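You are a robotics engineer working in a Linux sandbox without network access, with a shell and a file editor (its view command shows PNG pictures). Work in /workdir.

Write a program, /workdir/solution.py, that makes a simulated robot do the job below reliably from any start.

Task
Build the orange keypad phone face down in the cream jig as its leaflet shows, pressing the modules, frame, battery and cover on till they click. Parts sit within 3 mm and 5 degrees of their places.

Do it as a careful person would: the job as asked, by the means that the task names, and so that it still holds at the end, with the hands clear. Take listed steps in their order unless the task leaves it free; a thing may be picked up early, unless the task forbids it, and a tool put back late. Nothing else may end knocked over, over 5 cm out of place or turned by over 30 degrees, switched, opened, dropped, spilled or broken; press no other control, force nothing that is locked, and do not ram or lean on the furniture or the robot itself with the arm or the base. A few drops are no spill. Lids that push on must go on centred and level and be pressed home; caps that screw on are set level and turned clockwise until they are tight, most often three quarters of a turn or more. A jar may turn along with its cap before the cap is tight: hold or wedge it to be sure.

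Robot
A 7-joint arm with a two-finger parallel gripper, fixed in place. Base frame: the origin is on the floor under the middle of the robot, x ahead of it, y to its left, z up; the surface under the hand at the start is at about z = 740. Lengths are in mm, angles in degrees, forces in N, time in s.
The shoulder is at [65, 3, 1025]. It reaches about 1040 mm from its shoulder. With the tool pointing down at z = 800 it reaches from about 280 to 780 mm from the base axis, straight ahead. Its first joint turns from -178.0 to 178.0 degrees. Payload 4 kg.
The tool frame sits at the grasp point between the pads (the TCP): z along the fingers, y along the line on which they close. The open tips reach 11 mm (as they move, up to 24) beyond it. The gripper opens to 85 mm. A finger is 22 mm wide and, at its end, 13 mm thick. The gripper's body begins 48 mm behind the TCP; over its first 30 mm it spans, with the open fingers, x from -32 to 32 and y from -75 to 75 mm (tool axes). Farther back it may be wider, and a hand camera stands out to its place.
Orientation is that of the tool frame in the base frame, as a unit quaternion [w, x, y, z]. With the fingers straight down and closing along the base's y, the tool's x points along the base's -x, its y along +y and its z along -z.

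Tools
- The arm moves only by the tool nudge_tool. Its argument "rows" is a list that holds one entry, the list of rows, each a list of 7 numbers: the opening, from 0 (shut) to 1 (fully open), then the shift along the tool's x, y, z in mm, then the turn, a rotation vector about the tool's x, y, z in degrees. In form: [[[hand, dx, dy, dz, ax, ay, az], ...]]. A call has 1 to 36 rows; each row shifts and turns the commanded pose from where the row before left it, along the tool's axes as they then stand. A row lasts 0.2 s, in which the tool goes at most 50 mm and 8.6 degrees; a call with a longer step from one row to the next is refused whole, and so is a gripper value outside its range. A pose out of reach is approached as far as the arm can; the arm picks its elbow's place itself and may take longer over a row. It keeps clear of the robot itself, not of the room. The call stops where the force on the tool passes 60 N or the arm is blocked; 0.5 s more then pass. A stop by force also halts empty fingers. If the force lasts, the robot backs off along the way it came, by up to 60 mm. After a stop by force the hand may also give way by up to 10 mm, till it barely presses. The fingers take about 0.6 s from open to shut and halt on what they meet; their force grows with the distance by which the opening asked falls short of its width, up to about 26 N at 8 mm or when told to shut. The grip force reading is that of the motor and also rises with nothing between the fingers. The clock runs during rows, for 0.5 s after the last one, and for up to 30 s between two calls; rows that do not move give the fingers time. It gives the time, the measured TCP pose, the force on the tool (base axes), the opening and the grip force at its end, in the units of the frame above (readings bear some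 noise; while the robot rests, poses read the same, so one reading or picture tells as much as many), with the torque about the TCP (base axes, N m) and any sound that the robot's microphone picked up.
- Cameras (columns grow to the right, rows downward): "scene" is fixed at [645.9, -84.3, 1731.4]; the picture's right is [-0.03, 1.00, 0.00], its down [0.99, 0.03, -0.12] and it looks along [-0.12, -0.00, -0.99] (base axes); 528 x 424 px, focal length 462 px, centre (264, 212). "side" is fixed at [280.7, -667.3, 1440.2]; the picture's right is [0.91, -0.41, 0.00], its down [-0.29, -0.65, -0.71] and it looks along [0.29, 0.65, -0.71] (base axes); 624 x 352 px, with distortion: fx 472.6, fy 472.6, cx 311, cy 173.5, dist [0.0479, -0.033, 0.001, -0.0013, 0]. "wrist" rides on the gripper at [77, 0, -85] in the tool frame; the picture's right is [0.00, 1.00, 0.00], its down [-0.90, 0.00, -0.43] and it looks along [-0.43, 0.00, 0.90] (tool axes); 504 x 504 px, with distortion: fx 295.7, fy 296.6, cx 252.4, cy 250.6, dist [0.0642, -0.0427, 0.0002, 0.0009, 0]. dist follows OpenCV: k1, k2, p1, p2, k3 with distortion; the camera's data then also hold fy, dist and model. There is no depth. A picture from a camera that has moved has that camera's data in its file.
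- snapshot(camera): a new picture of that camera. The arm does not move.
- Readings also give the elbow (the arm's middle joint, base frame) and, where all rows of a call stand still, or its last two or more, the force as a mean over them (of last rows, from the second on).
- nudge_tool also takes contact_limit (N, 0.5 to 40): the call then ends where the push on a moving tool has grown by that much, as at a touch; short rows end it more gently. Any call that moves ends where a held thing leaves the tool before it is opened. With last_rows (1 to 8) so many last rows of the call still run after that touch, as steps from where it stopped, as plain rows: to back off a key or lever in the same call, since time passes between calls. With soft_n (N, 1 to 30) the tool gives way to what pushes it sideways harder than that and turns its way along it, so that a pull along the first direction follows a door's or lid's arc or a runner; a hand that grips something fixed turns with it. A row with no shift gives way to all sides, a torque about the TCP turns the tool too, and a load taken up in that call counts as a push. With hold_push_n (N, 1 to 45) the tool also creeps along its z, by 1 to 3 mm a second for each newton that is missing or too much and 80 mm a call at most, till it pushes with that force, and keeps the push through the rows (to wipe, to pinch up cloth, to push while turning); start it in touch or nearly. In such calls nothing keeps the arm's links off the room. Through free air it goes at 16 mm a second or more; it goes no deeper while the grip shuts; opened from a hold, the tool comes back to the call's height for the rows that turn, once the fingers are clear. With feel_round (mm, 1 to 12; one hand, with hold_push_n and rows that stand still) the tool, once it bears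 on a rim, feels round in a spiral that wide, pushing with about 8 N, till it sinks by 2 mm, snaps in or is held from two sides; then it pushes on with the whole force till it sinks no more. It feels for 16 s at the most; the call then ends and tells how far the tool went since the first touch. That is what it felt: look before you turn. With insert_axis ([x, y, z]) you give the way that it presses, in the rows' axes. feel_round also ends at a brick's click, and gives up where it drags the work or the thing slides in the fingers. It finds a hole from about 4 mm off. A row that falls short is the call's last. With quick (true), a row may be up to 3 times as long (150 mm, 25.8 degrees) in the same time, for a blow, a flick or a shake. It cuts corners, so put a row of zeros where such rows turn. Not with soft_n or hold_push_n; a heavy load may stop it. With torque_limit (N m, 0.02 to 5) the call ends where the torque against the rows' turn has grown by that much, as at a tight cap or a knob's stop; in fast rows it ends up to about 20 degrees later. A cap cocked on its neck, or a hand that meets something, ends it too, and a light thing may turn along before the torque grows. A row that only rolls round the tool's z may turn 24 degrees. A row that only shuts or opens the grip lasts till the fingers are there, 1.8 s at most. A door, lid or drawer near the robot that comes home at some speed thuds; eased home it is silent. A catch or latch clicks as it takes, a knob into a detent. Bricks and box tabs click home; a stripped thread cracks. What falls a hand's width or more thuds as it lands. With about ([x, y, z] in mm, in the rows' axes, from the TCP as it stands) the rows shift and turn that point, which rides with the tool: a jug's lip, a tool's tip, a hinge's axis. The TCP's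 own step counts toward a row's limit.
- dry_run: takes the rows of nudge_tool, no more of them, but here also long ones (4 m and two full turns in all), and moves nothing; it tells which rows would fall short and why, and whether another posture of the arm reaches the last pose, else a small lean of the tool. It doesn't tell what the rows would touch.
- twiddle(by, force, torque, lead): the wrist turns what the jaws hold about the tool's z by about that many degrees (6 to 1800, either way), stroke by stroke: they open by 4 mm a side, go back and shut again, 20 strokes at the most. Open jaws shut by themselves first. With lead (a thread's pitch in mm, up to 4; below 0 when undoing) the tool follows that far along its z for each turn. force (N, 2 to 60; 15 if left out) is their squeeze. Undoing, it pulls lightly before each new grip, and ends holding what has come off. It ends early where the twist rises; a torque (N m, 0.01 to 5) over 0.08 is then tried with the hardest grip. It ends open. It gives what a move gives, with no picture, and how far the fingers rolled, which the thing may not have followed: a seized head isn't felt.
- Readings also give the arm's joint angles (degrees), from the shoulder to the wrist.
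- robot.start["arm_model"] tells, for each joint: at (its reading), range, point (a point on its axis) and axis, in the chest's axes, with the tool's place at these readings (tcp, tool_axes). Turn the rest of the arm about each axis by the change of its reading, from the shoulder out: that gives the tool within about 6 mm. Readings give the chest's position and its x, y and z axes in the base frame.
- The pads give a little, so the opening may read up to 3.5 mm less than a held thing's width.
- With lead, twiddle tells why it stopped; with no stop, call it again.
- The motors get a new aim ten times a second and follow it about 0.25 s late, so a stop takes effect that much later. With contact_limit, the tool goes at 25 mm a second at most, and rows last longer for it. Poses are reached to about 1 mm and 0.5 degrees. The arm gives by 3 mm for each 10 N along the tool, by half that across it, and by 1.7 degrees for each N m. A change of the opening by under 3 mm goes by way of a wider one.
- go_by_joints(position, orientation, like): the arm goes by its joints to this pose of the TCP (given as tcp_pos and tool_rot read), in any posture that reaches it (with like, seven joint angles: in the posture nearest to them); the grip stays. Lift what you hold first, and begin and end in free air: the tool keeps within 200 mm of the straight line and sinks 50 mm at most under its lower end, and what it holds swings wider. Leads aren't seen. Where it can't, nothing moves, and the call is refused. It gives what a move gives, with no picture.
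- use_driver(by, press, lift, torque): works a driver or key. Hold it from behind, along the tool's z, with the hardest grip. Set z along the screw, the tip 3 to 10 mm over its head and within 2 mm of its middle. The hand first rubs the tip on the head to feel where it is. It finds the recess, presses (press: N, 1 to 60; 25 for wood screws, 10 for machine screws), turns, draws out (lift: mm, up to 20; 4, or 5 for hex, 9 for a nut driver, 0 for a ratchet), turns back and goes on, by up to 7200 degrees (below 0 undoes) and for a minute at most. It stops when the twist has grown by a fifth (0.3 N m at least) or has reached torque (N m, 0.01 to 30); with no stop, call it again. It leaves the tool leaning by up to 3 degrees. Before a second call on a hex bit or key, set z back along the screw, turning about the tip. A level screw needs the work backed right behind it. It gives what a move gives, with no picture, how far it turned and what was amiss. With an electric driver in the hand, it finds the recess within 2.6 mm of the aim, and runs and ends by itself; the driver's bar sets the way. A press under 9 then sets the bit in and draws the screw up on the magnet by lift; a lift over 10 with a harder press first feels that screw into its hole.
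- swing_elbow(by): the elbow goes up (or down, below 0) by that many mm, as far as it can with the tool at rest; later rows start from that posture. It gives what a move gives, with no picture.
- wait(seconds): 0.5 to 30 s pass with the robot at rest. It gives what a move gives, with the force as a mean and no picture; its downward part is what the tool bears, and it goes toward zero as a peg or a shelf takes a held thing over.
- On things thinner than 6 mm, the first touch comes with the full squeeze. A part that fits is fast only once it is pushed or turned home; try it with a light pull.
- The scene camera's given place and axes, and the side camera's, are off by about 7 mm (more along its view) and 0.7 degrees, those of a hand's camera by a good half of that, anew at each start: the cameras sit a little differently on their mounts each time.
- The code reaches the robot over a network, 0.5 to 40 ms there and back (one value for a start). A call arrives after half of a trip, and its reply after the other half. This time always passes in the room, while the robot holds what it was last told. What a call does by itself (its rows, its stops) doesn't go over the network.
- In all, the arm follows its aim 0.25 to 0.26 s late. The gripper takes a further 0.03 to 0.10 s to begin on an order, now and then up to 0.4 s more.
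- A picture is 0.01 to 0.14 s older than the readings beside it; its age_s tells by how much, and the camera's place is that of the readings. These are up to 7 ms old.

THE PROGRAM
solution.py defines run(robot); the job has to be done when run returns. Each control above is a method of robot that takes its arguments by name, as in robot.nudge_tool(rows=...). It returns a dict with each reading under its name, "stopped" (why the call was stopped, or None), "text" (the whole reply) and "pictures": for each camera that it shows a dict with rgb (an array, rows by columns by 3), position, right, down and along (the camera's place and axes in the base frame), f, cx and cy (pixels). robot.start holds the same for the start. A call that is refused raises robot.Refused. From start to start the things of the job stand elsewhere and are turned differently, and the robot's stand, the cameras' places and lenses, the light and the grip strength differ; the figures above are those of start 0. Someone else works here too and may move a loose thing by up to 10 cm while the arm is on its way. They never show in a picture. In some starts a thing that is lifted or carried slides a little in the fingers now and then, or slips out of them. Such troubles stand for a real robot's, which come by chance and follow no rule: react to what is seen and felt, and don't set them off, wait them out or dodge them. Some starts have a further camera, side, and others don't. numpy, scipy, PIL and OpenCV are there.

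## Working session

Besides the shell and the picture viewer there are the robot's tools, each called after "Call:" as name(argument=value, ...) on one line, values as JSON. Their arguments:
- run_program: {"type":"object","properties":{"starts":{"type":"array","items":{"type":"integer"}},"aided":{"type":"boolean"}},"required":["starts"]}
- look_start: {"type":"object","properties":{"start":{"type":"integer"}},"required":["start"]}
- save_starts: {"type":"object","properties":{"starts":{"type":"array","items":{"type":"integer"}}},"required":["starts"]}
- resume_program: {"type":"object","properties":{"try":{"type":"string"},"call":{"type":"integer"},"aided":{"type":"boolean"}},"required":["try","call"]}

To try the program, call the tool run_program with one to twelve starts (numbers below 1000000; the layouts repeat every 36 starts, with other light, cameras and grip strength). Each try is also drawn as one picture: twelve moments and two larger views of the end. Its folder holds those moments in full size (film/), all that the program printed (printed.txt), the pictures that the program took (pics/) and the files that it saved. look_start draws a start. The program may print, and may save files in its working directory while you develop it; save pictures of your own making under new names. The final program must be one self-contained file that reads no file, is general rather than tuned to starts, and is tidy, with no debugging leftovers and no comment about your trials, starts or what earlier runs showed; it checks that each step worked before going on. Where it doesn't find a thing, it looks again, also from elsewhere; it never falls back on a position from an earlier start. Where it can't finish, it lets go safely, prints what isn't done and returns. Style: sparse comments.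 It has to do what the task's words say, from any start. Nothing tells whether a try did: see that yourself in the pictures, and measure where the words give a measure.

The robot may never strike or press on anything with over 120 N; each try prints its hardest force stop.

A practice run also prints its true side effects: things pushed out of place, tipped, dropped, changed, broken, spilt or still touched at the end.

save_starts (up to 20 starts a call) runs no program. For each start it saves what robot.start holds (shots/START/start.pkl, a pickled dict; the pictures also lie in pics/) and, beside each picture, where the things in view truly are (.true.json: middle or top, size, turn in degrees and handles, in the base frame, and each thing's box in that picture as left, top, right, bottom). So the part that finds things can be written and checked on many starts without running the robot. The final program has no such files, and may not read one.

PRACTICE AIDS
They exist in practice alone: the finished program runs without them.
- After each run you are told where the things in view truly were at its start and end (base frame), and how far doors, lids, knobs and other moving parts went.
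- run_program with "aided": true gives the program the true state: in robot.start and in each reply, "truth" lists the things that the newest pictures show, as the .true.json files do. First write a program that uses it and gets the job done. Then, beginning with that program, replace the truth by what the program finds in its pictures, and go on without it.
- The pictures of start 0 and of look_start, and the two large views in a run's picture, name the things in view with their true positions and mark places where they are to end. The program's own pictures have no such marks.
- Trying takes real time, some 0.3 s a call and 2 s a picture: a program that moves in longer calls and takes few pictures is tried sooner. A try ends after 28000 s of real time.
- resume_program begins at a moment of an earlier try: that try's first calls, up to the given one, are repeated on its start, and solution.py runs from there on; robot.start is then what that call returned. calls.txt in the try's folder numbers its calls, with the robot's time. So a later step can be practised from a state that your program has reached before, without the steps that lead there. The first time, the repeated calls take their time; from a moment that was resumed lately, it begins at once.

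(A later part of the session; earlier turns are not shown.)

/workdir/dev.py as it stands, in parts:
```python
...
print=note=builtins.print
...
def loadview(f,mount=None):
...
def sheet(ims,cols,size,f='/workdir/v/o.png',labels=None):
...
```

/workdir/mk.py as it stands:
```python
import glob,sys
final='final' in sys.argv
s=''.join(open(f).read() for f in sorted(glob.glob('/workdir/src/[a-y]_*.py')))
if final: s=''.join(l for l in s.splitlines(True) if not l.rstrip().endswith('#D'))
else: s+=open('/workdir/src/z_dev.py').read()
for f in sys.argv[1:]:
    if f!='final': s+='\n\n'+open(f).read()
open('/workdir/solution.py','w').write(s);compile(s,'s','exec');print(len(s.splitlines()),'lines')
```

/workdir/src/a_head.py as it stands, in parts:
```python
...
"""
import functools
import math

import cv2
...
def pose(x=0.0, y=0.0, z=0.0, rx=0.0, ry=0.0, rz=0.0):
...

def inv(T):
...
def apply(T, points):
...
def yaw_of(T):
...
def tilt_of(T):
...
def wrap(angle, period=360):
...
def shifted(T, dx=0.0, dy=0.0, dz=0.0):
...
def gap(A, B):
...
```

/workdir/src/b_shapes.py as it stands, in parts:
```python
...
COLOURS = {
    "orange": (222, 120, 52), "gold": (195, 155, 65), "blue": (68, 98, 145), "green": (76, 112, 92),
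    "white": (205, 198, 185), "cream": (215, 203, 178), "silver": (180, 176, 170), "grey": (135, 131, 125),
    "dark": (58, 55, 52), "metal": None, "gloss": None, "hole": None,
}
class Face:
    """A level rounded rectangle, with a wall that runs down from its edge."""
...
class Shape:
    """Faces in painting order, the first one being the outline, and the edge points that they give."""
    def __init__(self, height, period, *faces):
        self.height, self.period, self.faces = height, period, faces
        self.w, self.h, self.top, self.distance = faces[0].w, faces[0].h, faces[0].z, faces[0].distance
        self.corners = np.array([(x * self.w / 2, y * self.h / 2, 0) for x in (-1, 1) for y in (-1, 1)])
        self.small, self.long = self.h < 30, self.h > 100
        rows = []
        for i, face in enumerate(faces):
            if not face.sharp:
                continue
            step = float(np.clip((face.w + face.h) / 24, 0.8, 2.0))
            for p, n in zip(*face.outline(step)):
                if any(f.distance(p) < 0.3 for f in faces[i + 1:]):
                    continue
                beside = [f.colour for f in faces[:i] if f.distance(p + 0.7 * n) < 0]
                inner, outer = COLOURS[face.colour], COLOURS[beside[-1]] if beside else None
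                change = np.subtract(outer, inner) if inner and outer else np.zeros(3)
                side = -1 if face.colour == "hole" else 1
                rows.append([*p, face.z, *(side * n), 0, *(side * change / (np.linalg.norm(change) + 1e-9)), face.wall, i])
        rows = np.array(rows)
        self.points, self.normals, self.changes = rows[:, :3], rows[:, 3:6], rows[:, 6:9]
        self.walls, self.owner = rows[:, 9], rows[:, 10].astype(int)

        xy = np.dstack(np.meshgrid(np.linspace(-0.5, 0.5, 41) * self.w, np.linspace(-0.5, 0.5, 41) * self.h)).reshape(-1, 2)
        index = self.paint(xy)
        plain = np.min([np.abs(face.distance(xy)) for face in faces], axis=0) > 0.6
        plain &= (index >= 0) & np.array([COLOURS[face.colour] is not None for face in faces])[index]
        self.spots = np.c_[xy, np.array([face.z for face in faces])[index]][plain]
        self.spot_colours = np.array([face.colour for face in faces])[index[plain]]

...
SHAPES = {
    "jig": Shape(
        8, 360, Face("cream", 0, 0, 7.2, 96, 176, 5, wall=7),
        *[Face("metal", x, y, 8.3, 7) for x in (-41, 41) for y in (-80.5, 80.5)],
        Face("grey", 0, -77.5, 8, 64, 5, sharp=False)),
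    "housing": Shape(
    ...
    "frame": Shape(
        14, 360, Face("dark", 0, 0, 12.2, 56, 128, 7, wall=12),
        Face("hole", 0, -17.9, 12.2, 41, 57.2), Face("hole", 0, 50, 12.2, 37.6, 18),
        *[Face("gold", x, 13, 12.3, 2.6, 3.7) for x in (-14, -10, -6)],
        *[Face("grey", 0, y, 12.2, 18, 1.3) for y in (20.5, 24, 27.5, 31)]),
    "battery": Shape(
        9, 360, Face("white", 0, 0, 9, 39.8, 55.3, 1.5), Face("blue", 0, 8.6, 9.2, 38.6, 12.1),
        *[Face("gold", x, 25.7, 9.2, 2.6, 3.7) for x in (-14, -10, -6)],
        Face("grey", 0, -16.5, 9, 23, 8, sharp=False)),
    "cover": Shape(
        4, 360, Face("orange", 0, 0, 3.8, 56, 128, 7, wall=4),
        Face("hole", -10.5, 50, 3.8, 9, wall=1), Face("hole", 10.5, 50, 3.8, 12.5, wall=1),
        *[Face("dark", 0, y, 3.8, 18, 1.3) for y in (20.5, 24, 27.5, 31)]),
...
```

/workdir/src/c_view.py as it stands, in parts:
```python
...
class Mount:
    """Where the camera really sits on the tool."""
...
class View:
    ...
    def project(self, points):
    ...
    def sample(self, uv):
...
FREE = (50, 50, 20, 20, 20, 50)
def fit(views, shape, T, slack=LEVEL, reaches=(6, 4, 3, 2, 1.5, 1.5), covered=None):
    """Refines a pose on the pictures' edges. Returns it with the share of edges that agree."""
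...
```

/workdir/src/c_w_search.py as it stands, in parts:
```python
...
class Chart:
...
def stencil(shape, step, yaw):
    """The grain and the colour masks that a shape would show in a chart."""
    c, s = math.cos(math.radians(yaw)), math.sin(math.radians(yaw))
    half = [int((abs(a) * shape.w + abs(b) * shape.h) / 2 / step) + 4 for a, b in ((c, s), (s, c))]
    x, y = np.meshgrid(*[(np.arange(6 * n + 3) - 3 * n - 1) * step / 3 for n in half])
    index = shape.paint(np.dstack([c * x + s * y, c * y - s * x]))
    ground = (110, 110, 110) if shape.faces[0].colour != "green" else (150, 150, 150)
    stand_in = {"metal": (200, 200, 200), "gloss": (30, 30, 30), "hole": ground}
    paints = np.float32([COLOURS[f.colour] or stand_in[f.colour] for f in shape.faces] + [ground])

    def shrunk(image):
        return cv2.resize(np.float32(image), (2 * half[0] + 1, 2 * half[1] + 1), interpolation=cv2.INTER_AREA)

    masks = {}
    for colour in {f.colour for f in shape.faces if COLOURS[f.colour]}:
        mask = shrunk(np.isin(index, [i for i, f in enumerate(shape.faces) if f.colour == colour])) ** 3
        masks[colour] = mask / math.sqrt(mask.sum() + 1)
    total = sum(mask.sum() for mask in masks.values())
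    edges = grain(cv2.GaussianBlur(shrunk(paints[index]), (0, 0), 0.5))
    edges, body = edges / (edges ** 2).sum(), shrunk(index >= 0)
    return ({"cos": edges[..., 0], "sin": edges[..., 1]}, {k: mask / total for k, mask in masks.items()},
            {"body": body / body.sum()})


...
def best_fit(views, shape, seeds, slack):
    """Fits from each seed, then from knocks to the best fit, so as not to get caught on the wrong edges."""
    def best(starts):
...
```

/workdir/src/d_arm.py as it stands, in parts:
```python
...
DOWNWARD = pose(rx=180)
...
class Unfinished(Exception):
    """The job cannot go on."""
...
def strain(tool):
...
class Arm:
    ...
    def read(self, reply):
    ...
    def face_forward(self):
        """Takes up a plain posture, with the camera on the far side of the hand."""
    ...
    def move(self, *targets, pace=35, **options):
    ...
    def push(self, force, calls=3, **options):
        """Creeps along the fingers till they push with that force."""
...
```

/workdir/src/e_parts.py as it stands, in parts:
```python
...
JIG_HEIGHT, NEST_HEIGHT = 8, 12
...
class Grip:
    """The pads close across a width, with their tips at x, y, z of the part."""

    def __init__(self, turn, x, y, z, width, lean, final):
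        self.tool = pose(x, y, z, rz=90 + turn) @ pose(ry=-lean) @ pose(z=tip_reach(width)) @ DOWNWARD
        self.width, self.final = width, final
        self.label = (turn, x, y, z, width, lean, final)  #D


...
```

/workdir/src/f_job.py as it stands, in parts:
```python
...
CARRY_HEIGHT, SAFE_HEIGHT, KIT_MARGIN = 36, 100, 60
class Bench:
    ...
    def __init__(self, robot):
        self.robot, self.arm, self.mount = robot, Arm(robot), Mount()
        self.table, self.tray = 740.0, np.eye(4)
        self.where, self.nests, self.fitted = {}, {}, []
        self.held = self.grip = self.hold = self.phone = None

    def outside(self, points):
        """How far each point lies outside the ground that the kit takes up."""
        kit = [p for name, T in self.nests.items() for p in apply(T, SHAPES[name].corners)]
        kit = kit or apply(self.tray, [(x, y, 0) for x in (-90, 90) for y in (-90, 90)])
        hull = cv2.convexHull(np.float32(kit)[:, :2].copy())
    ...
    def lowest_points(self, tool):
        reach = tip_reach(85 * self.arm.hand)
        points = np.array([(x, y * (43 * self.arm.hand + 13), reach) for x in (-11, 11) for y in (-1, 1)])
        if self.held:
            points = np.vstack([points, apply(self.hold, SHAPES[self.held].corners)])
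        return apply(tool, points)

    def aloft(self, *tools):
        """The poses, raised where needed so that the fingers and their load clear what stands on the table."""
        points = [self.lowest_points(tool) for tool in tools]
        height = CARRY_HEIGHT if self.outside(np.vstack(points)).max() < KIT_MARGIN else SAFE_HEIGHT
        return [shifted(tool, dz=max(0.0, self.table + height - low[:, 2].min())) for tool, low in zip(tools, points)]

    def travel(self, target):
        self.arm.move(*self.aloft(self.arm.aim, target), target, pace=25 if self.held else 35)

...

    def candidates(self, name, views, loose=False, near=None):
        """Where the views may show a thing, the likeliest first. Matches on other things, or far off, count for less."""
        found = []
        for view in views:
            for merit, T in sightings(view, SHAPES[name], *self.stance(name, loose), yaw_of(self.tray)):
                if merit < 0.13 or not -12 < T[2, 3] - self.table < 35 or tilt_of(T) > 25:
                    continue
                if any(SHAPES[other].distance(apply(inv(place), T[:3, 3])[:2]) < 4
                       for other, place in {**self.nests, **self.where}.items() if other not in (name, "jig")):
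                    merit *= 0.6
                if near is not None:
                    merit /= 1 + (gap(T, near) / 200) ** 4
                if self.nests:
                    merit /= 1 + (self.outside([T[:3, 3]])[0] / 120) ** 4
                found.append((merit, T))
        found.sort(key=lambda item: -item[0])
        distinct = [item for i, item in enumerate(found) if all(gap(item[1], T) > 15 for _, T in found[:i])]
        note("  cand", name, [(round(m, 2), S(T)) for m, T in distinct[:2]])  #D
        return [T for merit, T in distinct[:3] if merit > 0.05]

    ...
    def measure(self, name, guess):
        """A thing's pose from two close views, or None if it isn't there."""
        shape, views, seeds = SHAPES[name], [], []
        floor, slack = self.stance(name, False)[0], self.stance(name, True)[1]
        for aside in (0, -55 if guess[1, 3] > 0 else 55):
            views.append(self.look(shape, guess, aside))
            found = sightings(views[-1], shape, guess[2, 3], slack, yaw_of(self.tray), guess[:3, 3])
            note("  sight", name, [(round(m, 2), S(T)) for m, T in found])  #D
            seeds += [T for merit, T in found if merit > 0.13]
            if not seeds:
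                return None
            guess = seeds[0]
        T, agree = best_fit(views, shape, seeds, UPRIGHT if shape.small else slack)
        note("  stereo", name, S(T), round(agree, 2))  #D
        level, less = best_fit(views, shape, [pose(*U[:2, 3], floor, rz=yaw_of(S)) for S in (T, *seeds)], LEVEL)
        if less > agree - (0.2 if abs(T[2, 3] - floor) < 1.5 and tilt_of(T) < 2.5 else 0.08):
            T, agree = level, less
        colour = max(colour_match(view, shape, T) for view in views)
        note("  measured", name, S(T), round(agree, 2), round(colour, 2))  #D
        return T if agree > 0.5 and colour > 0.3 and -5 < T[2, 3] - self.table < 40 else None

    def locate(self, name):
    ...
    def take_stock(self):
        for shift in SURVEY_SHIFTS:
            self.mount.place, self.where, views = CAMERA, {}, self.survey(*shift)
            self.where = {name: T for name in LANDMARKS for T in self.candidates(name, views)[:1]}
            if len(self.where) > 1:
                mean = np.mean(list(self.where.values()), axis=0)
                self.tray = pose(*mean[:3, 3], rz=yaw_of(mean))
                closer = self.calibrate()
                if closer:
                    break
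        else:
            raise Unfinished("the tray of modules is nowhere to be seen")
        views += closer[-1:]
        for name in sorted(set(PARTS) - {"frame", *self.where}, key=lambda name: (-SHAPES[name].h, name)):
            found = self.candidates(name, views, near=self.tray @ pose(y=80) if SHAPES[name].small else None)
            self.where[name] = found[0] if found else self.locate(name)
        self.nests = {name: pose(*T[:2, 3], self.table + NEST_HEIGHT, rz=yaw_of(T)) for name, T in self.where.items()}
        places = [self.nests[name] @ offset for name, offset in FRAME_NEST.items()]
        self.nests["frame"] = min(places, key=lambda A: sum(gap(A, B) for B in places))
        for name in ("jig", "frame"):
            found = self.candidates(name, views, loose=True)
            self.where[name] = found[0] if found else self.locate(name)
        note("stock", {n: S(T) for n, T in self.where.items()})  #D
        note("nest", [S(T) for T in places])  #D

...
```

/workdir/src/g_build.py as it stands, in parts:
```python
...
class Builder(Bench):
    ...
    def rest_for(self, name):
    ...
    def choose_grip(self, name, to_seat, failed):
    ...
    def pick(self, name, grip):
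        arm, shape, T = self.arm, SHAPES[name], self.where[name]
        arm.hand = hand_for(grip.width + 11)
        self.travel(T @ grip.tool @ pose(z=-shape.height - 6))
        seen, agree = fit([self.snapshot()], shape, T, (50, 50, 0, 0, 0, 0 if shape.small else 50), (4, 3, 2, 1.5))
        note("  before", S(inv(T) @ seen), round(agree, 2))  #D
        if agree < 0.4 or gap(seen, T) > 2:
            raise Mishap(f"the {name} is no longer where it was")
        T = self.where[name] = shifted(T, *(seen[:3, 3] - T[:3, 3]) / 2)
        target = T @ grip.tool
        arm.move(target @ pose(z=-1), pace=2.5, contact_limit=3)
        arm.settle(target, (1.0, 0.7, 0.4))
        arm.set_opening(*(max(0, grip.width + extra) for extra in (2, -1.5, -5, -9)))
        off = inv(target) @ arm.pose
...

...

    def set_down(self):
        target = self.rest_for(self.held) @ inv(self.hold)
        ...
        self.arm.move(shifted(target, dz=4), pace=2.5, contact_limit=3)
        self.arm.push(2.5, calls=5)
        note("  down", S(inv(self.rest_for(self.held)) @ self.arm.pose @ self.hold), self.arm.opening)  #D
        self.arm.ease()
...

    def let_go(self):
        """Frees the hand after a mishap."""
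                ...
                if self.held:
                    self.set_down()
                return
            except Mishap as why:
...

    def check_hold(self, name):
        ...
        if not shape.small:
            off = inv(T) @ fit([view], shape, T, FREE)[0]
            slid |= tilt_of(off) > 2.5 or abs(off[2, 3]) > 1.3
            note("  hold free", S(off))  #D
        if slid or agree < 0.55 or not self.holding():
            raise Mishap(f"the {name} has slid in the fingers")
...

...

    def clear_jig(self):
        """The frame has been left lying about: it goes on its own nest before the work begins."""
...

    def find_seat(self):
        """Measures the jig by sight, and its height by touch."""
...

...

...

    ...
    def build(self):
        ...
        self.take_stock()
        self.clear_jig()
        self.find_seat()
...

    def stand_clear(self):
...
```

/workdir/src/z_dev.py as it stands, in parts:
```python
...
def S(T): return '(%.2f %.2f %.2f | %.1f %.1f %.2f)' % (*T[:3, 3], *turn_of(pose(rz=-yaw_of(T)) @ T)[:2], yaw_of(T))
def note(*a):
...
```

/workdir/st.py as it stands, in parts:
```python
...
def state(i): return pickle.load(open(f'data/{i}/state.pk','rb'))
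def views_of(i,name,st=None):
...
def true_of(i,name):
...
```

```bash
cd /workdir; python - <<'E'
s=open('src/f_job.py').read()
a=s.index('        level, less =');b=s.index('        colour = max(')
s=s[:a]+'''        seeds = [pose(*seed[:2, 3], floor, rz=yaw_of(seed)) for seed in (T, *seeds)]
        level, less = max((fit(views, shape, seed) for seed in seeds), key=lambda item: item[1])
        if less > agree - (0.2 if abs(T[2, 3] - floor) < 1.5 and tilt_of(T) < 150 / shape.h else 0.08):
            T, agree = level, less
'''+s[b:]
open('src/f_job.py','w').write(s)
E
OMP_NUM_THREADS=1 python t2.py housing board cover jig keypad display battery speaker earpiece buzzer camera lamp frame
```

```text
housing   fail [] notlevel [] maxerr [0.82 0.59 0.69] z 751.8..752.6 agree min 0.89 med 0.96 loss 0.05 col min 0.56 t 1.6
board     fail [] notlevel [] maxerr [0.64 1.   0.63] z 751.3..752.4 agree min 0.65 med 0.80 loss 0.06 col min 0.59 t 2.1
cover     fail [] notlevel [10] maxerr [0.83 0.74 0.63] z 751.5..753.0 agree min 0.67 med 0.87 loss 0.08 col min 0.65 t 1.7
jig       fail [] notlevel [] maxerr [0.   0.   0.23] z 740.0..740.0 agree min 0.63 med 0.81 loss 0.01 col min 0.46 t 1.1
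keypad    fail [] notlevel [] maxerr [0.74 0.86 0.52] z 751.7..752.9 agree min 0.79 med 0.97 loss 0.17 col min 0.68 t 1.5
display   fail [] notlevel [] maxerr [0.63 0.73 0.54] z 752.1..752.9 agree min 0.71 med 0.90 loss 0.13 col min 0.69 t 1.2
battery   fail [] notlevel [] maxerr [0.97 0.77 0.59] z 752.0..753.2 agree min 0.66 med 0.84 loss 0.18 col min 0.61 t 1.2
speaker   fail [] notlevel [] maxerr [0.74 0.68 0.  ] z 751.7..753.7 agree min 0.60 med 0.84 loss 0.10 col min 0.69 t 0.7
earpiece  fail [] notlevel [15] maxerr [0.83 0.64 1.07] z 751.7..753.5 agree min 0.68 med 0.81 loss 0.11 col min 0.59 t 0.7
buzzer    fail [] notlevel [] maxerr [1.17 0.58 3.89] z 751.6..753.3 agree min 0.52 med 0.81 loss 0.17 col min 0.60 t 0.7
camera    fail [] notlevel [23] maxerr [0.99 0.74 1.51] z 751.8..753.7 agree min 0.65 med 0.86 loss 0.14 col min 0.66 t 0.7
lamp      fail [] notlevel [] maxerr [0.7  0.63 0.  ] z 751.5..753.0 agree min 0.78 med 0.91 loss 0.17 col min 0.75 t 0.5
frame     fail [26, 28] notlevel [0, 2, 3, 5, 6, 7, 8, 9, 10, 11, 12, 13, 14, 15, 17, 20, 21, 22, 23, 24, 25, 26, 27, 29, 30, 31, 32, 33, 34, 35] maxerr [  1.49   2.47 179.98] z 735.1..752.7 agree min 0.43 med 0.91 loss 0.08 col min 0.29 t 1.9
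```

```bash
cd /workdir; cat > t3.py <<'E'
from st import *
import dev
from multiprocessing import Pool
cv2.setNumThreads(1)
class Fake(Bench):
    def __init__(s,st):
        s.table,s.tray,s.where,s.nests=740.,st['tray'],dict(st['where']),dict(st['nests'])
def one(a):
    i,name=a
    st=state(i);b=Fake(st);m=Mount();m.place=st['place'];out=[];dev.note=lambda *a:out.append(a)
    V=[loadview(f'data/{i}/{n:03d}.pkl',m) for n in (1,2,3,4,5,6,10)]
    t=true_of(i,name);c=pose(*t['centre']) if t else st['where']['jig']
    b.where.pop('frame');b.where.pop(name,None)
    if name not in('frame','jig'): b.nests={}
    b.candidates(name,V,name in('frame','jig'),b.tray@pose(y=80) if SHAPES[name].small else None)
    L=[(m,gap(pose(*map(float,s.strip('(').split()[:2])),c)<15) for m,s in out[-1][2]]
    return max([m for m,k in L if k]+[0]),max([m for m,k in L if not k]+[0])
if __name__=='__main__':
  for name in sys.argv[1:]:
    R=np.array(Pool(2).map(one,[(i,name) for i in range(36)]))
    r=R[:,0]/np.maximum(R[:,1],.01);print(name,'true med %.2f false med %.2f'%tuple(np.median(R,0)),'worst',[(int(i),*map(float,R[i])) for i in np.argsort(r)[:6]],flush=True)
E
python - <<'E'
from st import *
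F=pickle.load(open('frames.pk','rb'));sh=SHAPES['frame'];o=[]
for i in range(36):
    if i==26: continue
    for v in views_of(i,'frame'):
        P=apply(F[i],sh.spots[sh.spot_colours=='dark']);rgb=v.sample(v.project(P)[None])[0]
        off=np.log(rgb/v.gain+14)-np.log(np.array(COLOURS['dark'])+14);l=off.mean(-1);t=off-l[:,None]
        o.append([np.median(l),*np.median(t,0),v.gain])
o=np.array(o);print(np.percentile(o,[0,10,50,90,100],axis=0))
E
OMP_NUM_THREADS=1 python t3.py frame
```

```text
[[-0.07 -0.1  -0.01 -0.08  0.52]
 [ 0.11 -0.03 -0.01 -0.06  0.63]
 [ 0.36  0.01  0.   -0.01  0.83]
 [ 0.56  0.06  0.02  0.03  1.03]
 [ 0.77  0.08  0.02  0.09  1.35]]
frame true med 0.51 false med 0.15 worst [(13, 0.47, 0.29), (4, 0.23, 0.14), (2, 0.29, 0.17), (27, 0.72, 0.42), (1, 0.4, 0.22), (30, 0.64, 0.34)]
```

```bash
cd /workdir; python - <<'E'
s=open('src/b_shapes.py').read()
s=s.replace('"dark": (58, 55, 52), "metal"','"smoke": (80, 76, 73), "dark": (58, 55, 52), "metal"')
s=s.replace('14, 360, Face("dark", 0, 0, 12.2, 56','14, 360, Face("smoke", 0, 0, 12.2, 56')
open('src/b_shapes.py','w').write(s)
s=open('src/c_w_search.py').read()
s=s.replace('''ground = (110, 110, 110) if shape.faces[0].colour != "green" else (150, 150, 150)''','''ground = (150, 150, 150) if shape.faces[0].colour in ("green", "smoke") else (110, 110, 110)''')
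open('src/c_w_search.py','w').write(s)
E
OMP_NUM_THREADS=1 python t3.py frame earpiece
```

```text
frame true med 0.69 false med 0.26 worst [(34, 0.66, 0.39), (13, 0.69, 0.37), (18, 0.68, 0.36), (2, 0.25, 0.13), (21, 0.76, 0.38), (4, 0.4, 0.2)]
earpiece true med 0.41 false med 0.15 worst [(29, 0.17, 0.15), (13, 0.25, 0.15), (4, 0.33, 0.17), (9, 0.33, 0.16), (20, 0.37, 0.17), (10, 0.34, 0.15)]
```

```bash
cd /workdir; cat > t4.py <<'E'
from st import *
V=views_of(26,'frame')
U=Shape(12.2,360,Face("smoke",0,0,12.2,56,128,7,wall=12),Face("hole",0,0,12.2,52,124,5))
seeds=[pose(532,116,753,rz=-83)@pose(rx=a,ry=b)@pose(z=-5.2) for a in(-10,10) for b in (-3,3)]
T,ag=best_fit(V,U,seeds,FREE);print(S(T),ag,apply(T,(0,0,5.2)),tilt_of(T))
pickle.dump(T,open('under.pk','wb'))
ims=[]
for z in (1,6.7):
  for v in V:
    x,y=np.meshgrid(np.arange(-35,35,1/4.),np.arange(70,-70,-1/4.))
    im=v.sample(v.project(apply(T,np.dstack([x,y,np.full(x.shape,z)]))));im=(255*(np.clip(im,0,255)/200).clip(0,1)**.7).astype(np.uint8)
    for k in range(-60,70,10): cv2.line(im,(0,(70-k)*4),(10,(70-k)*4),(255,255,0));cv2.putText(im,str(k),(10,(70-k)*4+4),0,.35,(255,255,0))
    for k in range(-30,40,10): cv2.line(im,((35+k)*4,0),((35+k)*4,12),(255,255,0))
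    ims.append(im)
sheet(ims,6,(280,560))
E
python t4.py
```

```text
(532.65 116.81 746.62 | 4.1 8.3 -83.55) 0.7835249042145593 [532.37 116.03 751.76] 9.256348615051614
```

View /workdir/v/o.png

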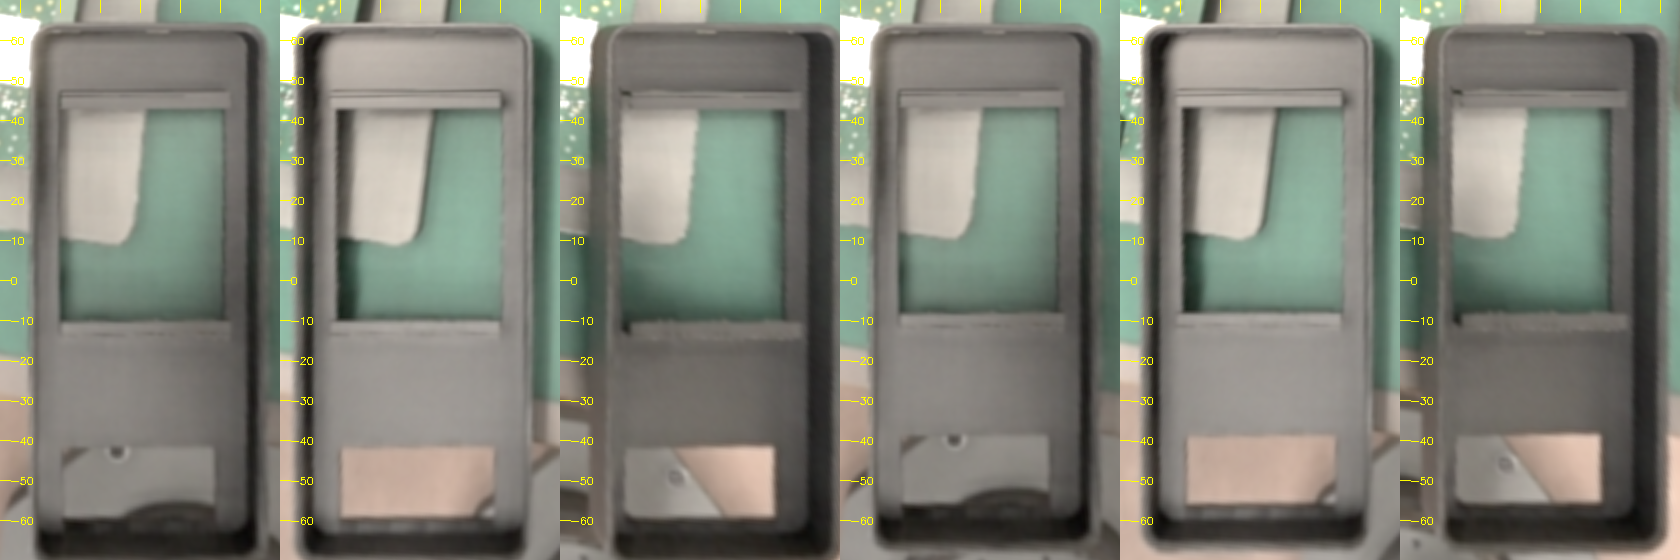

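```bash
cd /workdir; cat > ed.py <<'E'
class Ed:
    def __init__(s,f): s.f='/workdir/src/'+f;s.s=open(s.f).read()
    def r(s,a,b):
        assert s.s.count(a)==1,(s.s.count(a),a)
        s.s=s.s.replace(a,b);return s
    def cut(s,a,b,new):
        i=s.s.index(a);j=s.s.index(b,i) if b else len(s.s);s.s=s.s[:i]+new+s.s[j:];return s
    def w(s): open(s.f,'w').write(s.s)
E
python - <<'E'
from ed import Ed
Ed('a_head.py').r("import functools\n","import functools\nimport itertools\n").w()
e=Ed('b_shapes.py')
e.r('''self.corners = np.array([(x * self.w / 2, y * self.h / 2, 0) for x in (-1, 1) for y in (-1, 1)])''','''self.corners = np.array([(x * self.w / 2, y * self.h / 2, z) for x in (-1, 1) for y in (-1, 1) for z in (0, height)])''')
e.r('''for y in (20.5, 24, 27.5, 31)]),
}''','''for y in (20.5, 24, 27.5, 31)]),
}
# The frame when it lies upside down.
UNDERSIDE = Shape(
    12.2, 360, Face("smoke", 0, 0, 12.2, 56, 128, 7, wall=12),
    Face("hole", 0, 17.9, 1, 41, 57.2), Face("hole", 0, -50, 1, 37.6, 18),
    *[Face("smoke", 0, y, 7.2, 42, 4) for y in (-10.1, 45.6)])
FLIP = pose(z=12.2, rx=180)''').w()

e=Ed('e_parts.py')
e.r("def __init__(self, turn, x, y, z, width, lean, final):","def __init__(self, turn, x, y, z, width, lean, final=False):").w()

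e=Ed('f_job.py')
e.r('''        self.held = self.grip = self.hold = self.phone = None
''','''        self.held = self.grip = self.hold = self.phone = None
        self.upturned = False

    def showing(self, name):
        return UNDERSIDE if name == "frame" and self.upturned else SHAPES[name]
''')
e.r('''        height = CARRY_HEIGHT if self.outside(np.vstack(points)).max() < KIT_MARGIN else SAFE_HEIGHT
        return [shifted(tool, dz=max(0.0, self.table + height - low[:, 2].min())) for tool, low in zip(tools, points)]
''','''        height = CARRY_HEIGHT if self.outside(np.vstack(points)).max() < KIT_MARGIN else SAFE_HEIGHT
        level = max([self.table + height] + [apply(T, SHAPES[name].corners)[:, 2].max() + 8
                                             for name, T in self.where.items() if name != self.held])
        return [shifted(tool, dz=max(0.0, level - low[:, 2].min())) for tool, low in zip(tools, points)]
''')
e.r("def candidates(self, name, views, loose=False, near=None):","def candidates(self, name, views, loose=False, near=None, least=0.05):")
e.r("if merit > 0.05]","if merit > least]")
e.r('''        note("  stereo", name, S(T), round(agree, 2))  #D
''','''        note("  stereo", name, S(T), round(agree, 2))  #D
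        if name == "frame":
            under, more = best_fit(views, UNDERSIDE, seeds, slack)
            note("  under", S(under), round(more, 2))  #D
            self.upturned = more > agree
            if self.upturned:
                shape, T, agree = UNDERSIDE, under, more
''')
e.r('''        return T if agree > 0.5 and colour > 0.3 and -5 < T[2, 3] - self.table < 40 else None''','''        sure = agree > (0.66 if name == "frame" else 0.5) and colour > 0.3
        return T if sure and -5 < T[2, 3] - self.table < 40 else None''')
e.r('''near=self.tray @ pose(y=80) if SHAPES[name].small else None)''','''near=self.tray @ pose(y=80) if SHAPES[name].small else None, least=0.21)''')
e.r('''        for name in ("jig", "frame"):
            found = self.candidates(name, views, loose=True)
''','''        for name, near in (("jig", (self.nests["speaker"] + self.nests["board"]) / 2), ("frame", None)):
            found = self.candidates(name, views, True, near)
''').w()

e=Ed('g_build.py')
e.r("arm, shape, T = self.arm, SHAPES[name], self.where[name]","arm, shape, T = self.arm, self.showing(name), self.where[name]")
e.cut("    def set_down(self):","        self.arm.push(2.5, calls=5)",'''    def set_down(self, goal):
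        over = goal @ inv(self.hold) @ pose(z=-4)
        self.travel(shifted(over, dz=6))
        self.arm.move(over, pace=2.5, contact_limit=3)
''')
e.r('S(inv(self.rest_for(self.held)) @ self.arm.pose @ self.hold)','S(inv(goal) @ self.arm.pose @ self.hold)')
e.r('''                if self.held:
                    self.set_down()
''','''                if self.held:
                    self.set_down(self.rest_for(self.held))
''')
e.r('''                    self.set_down()
                    continue''','''                    self.set_down(self.rest_for(name))
                    continue''')
e.cut('''            off = inv(T) @ fit([view], shape, T, FREE)[0]''','''        if slid or agree''','''            tipped, more = fit([view], shape, T, (50, 50, 20, 20, 0, 50))
            off = inv(T) @ tipped
            slid |= more > agree + 0.12 and (tilt_of(off) > 2.5 or abs(off[2, 3]) > 1.3)
            note("  hold free", S(off), round(more, 2))  #D
''')
e.cut("    def clear_jig(self):","    def find_seat",'''    def roll(self, grips, goals):
        """Tips the frame a quarter turn, by the grip and to the goal that suit the arm best."""
        def cost(pair):
            tools = [T @ pair[0].tool for T in (self.where["frame"], pair[1])]
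            return sum(strain(tool) + 10 * max(0.0, tilt_of(tool @ DOWNWARD) - 55) for tool in tools)

        grip, goal = min(itertools.product(grips, goals), key=cost)
        note("  roll", grip.label, round(cost((grip, goal)), 1))  #D
        self.pick("frame", grip)
        self.set_down(goal)

    def turn_over(self):
        """Stands the upturned frame on its long side in the empty jig, and takes it on from there with a new grip."""
        jig = self.locate("jig") @ pose(z=JIG_HEIGHT)
        on_edge = [jig @ pose(z=UNDERSIDE.w / 2, ry=turn) @ pose(z=-UNDERSIDE.top / 2) for turn in (-90, 90)]
        self.roll([Grip(turn, 0, -63, 11.7, 2, 48) for turn in (-90, 90)], on_edge)
        self.where["frame"], self.upturned = self.where["frame"] @ FLIP, False
        self.roll([Grip(turn, 0, -55.2, 14.5, 17.5, 48) for turn in (-90, 90)], [self.nests["frame"]])

    def tidy_frame(self):
        """A frame that lies about goes on its own nest, right side up, before the work begins."""
        failed, nest = [], self.nests["frame"]
        for _ in range(10):
            try:
                T = self.locate("frame")
                if gap(T, nest) > 12 or abs(wrap(yaw_of(T) - yaw_of(nest))) > 10:
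                    failed.append(self.choose_grip("frame", False, failed))
                    self.pick("frame", failed[-1])
                    self.set_down(nest)
                    failed.pop()
                elif self.upturned:
                    self.turn_over()
                else:
                    return
            except Mishap as why:
                print(why)
                self.let_go()
        raise Unfinished("the frame could not be moved out of the way")

''')
e.r("self.clear_jig()","self.tidy_frame()").w()
E
sed -i 's/s.table,s.tray,s.where,s.nests=740.,st\[.tray.\],st\[.where.\],st\[.nests.\]/&;s.upturned=False/' t2.py
cat > t5.py <<'E'
from t2 import *
for i in (26,28,4,13,6):
    st=state(i);b=Fake(st);b.V=views_of(i,'frame',st);dev.note=lambda *a:print(i,*a) if 'sight' not in a[0] else 0
    b.measure('frame',st['where']['frame'] if i!=4 else pose(692,61,746))
E
python t5.py; cat > x4.py <<'E'
def run(robot):
    b=Builder(robot)
    try:
        b.arm.face_forward(); b.take_stock(); b.tidy_frame(); b.find_seat()
    except (Mishap, Unfinished) as why: print('STOP',why)
    b.stand_clear()
E
python mk.py x4.py
```

```text
26   stereo frame (531.92 118.57 735.16 | 5.8 -9.2 97.01) 0.43
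26   under (532.46 116.92 746.06 | 3.7 9.1 -83.58) 0.76
26   measured frame (532.46 116.92 746.06 | 3.7 9.1 -83.58) 0.76 0.7
28   stereo frame (813.38 -47.29 740.00 | -0.4 -1.7 -169.95) 0.95
28   under (812.79 -46.99 737.51 | -1.9 3.5 10.20) 0.63
28   measured frame (813.38 -47.29 740.00 | -0.4 -1.7 -169.95) 0.95 0.57
4   stereo frame (692.24 60.94 751.95 | -0.8 -0.6 50.08) 0.84
4   under (691.87 60.54 751.90 | -0.7 -6.0 -129.76) 0.6
4   measured frame (692.22 60.87 752.00 | 0.0 0.0 50.11) 0.81 0.72
13   stereo frame (765.46 226.45 750.69 | 2.8 -6.3 75.95) 0.85
13   under (765.57 226.41 750.11 | -3.6 5.8 -104.10) 0.52
13   measured frame (765.46 226.45 750.69 | 2.8 -6.3 75.95) 0.85 0.74
6   stereo frame (422.07 12.48 746.94 | -6.0 -0.8 55.02) 0.83
6   under (422.14 12.59 746.76 | 6.2 0.7 -125.12) 0.53
6   measured frame (422.07 12.48 746.94 | -6.0 -0.8 55.02) 0.83 0.65
1257 lines
```

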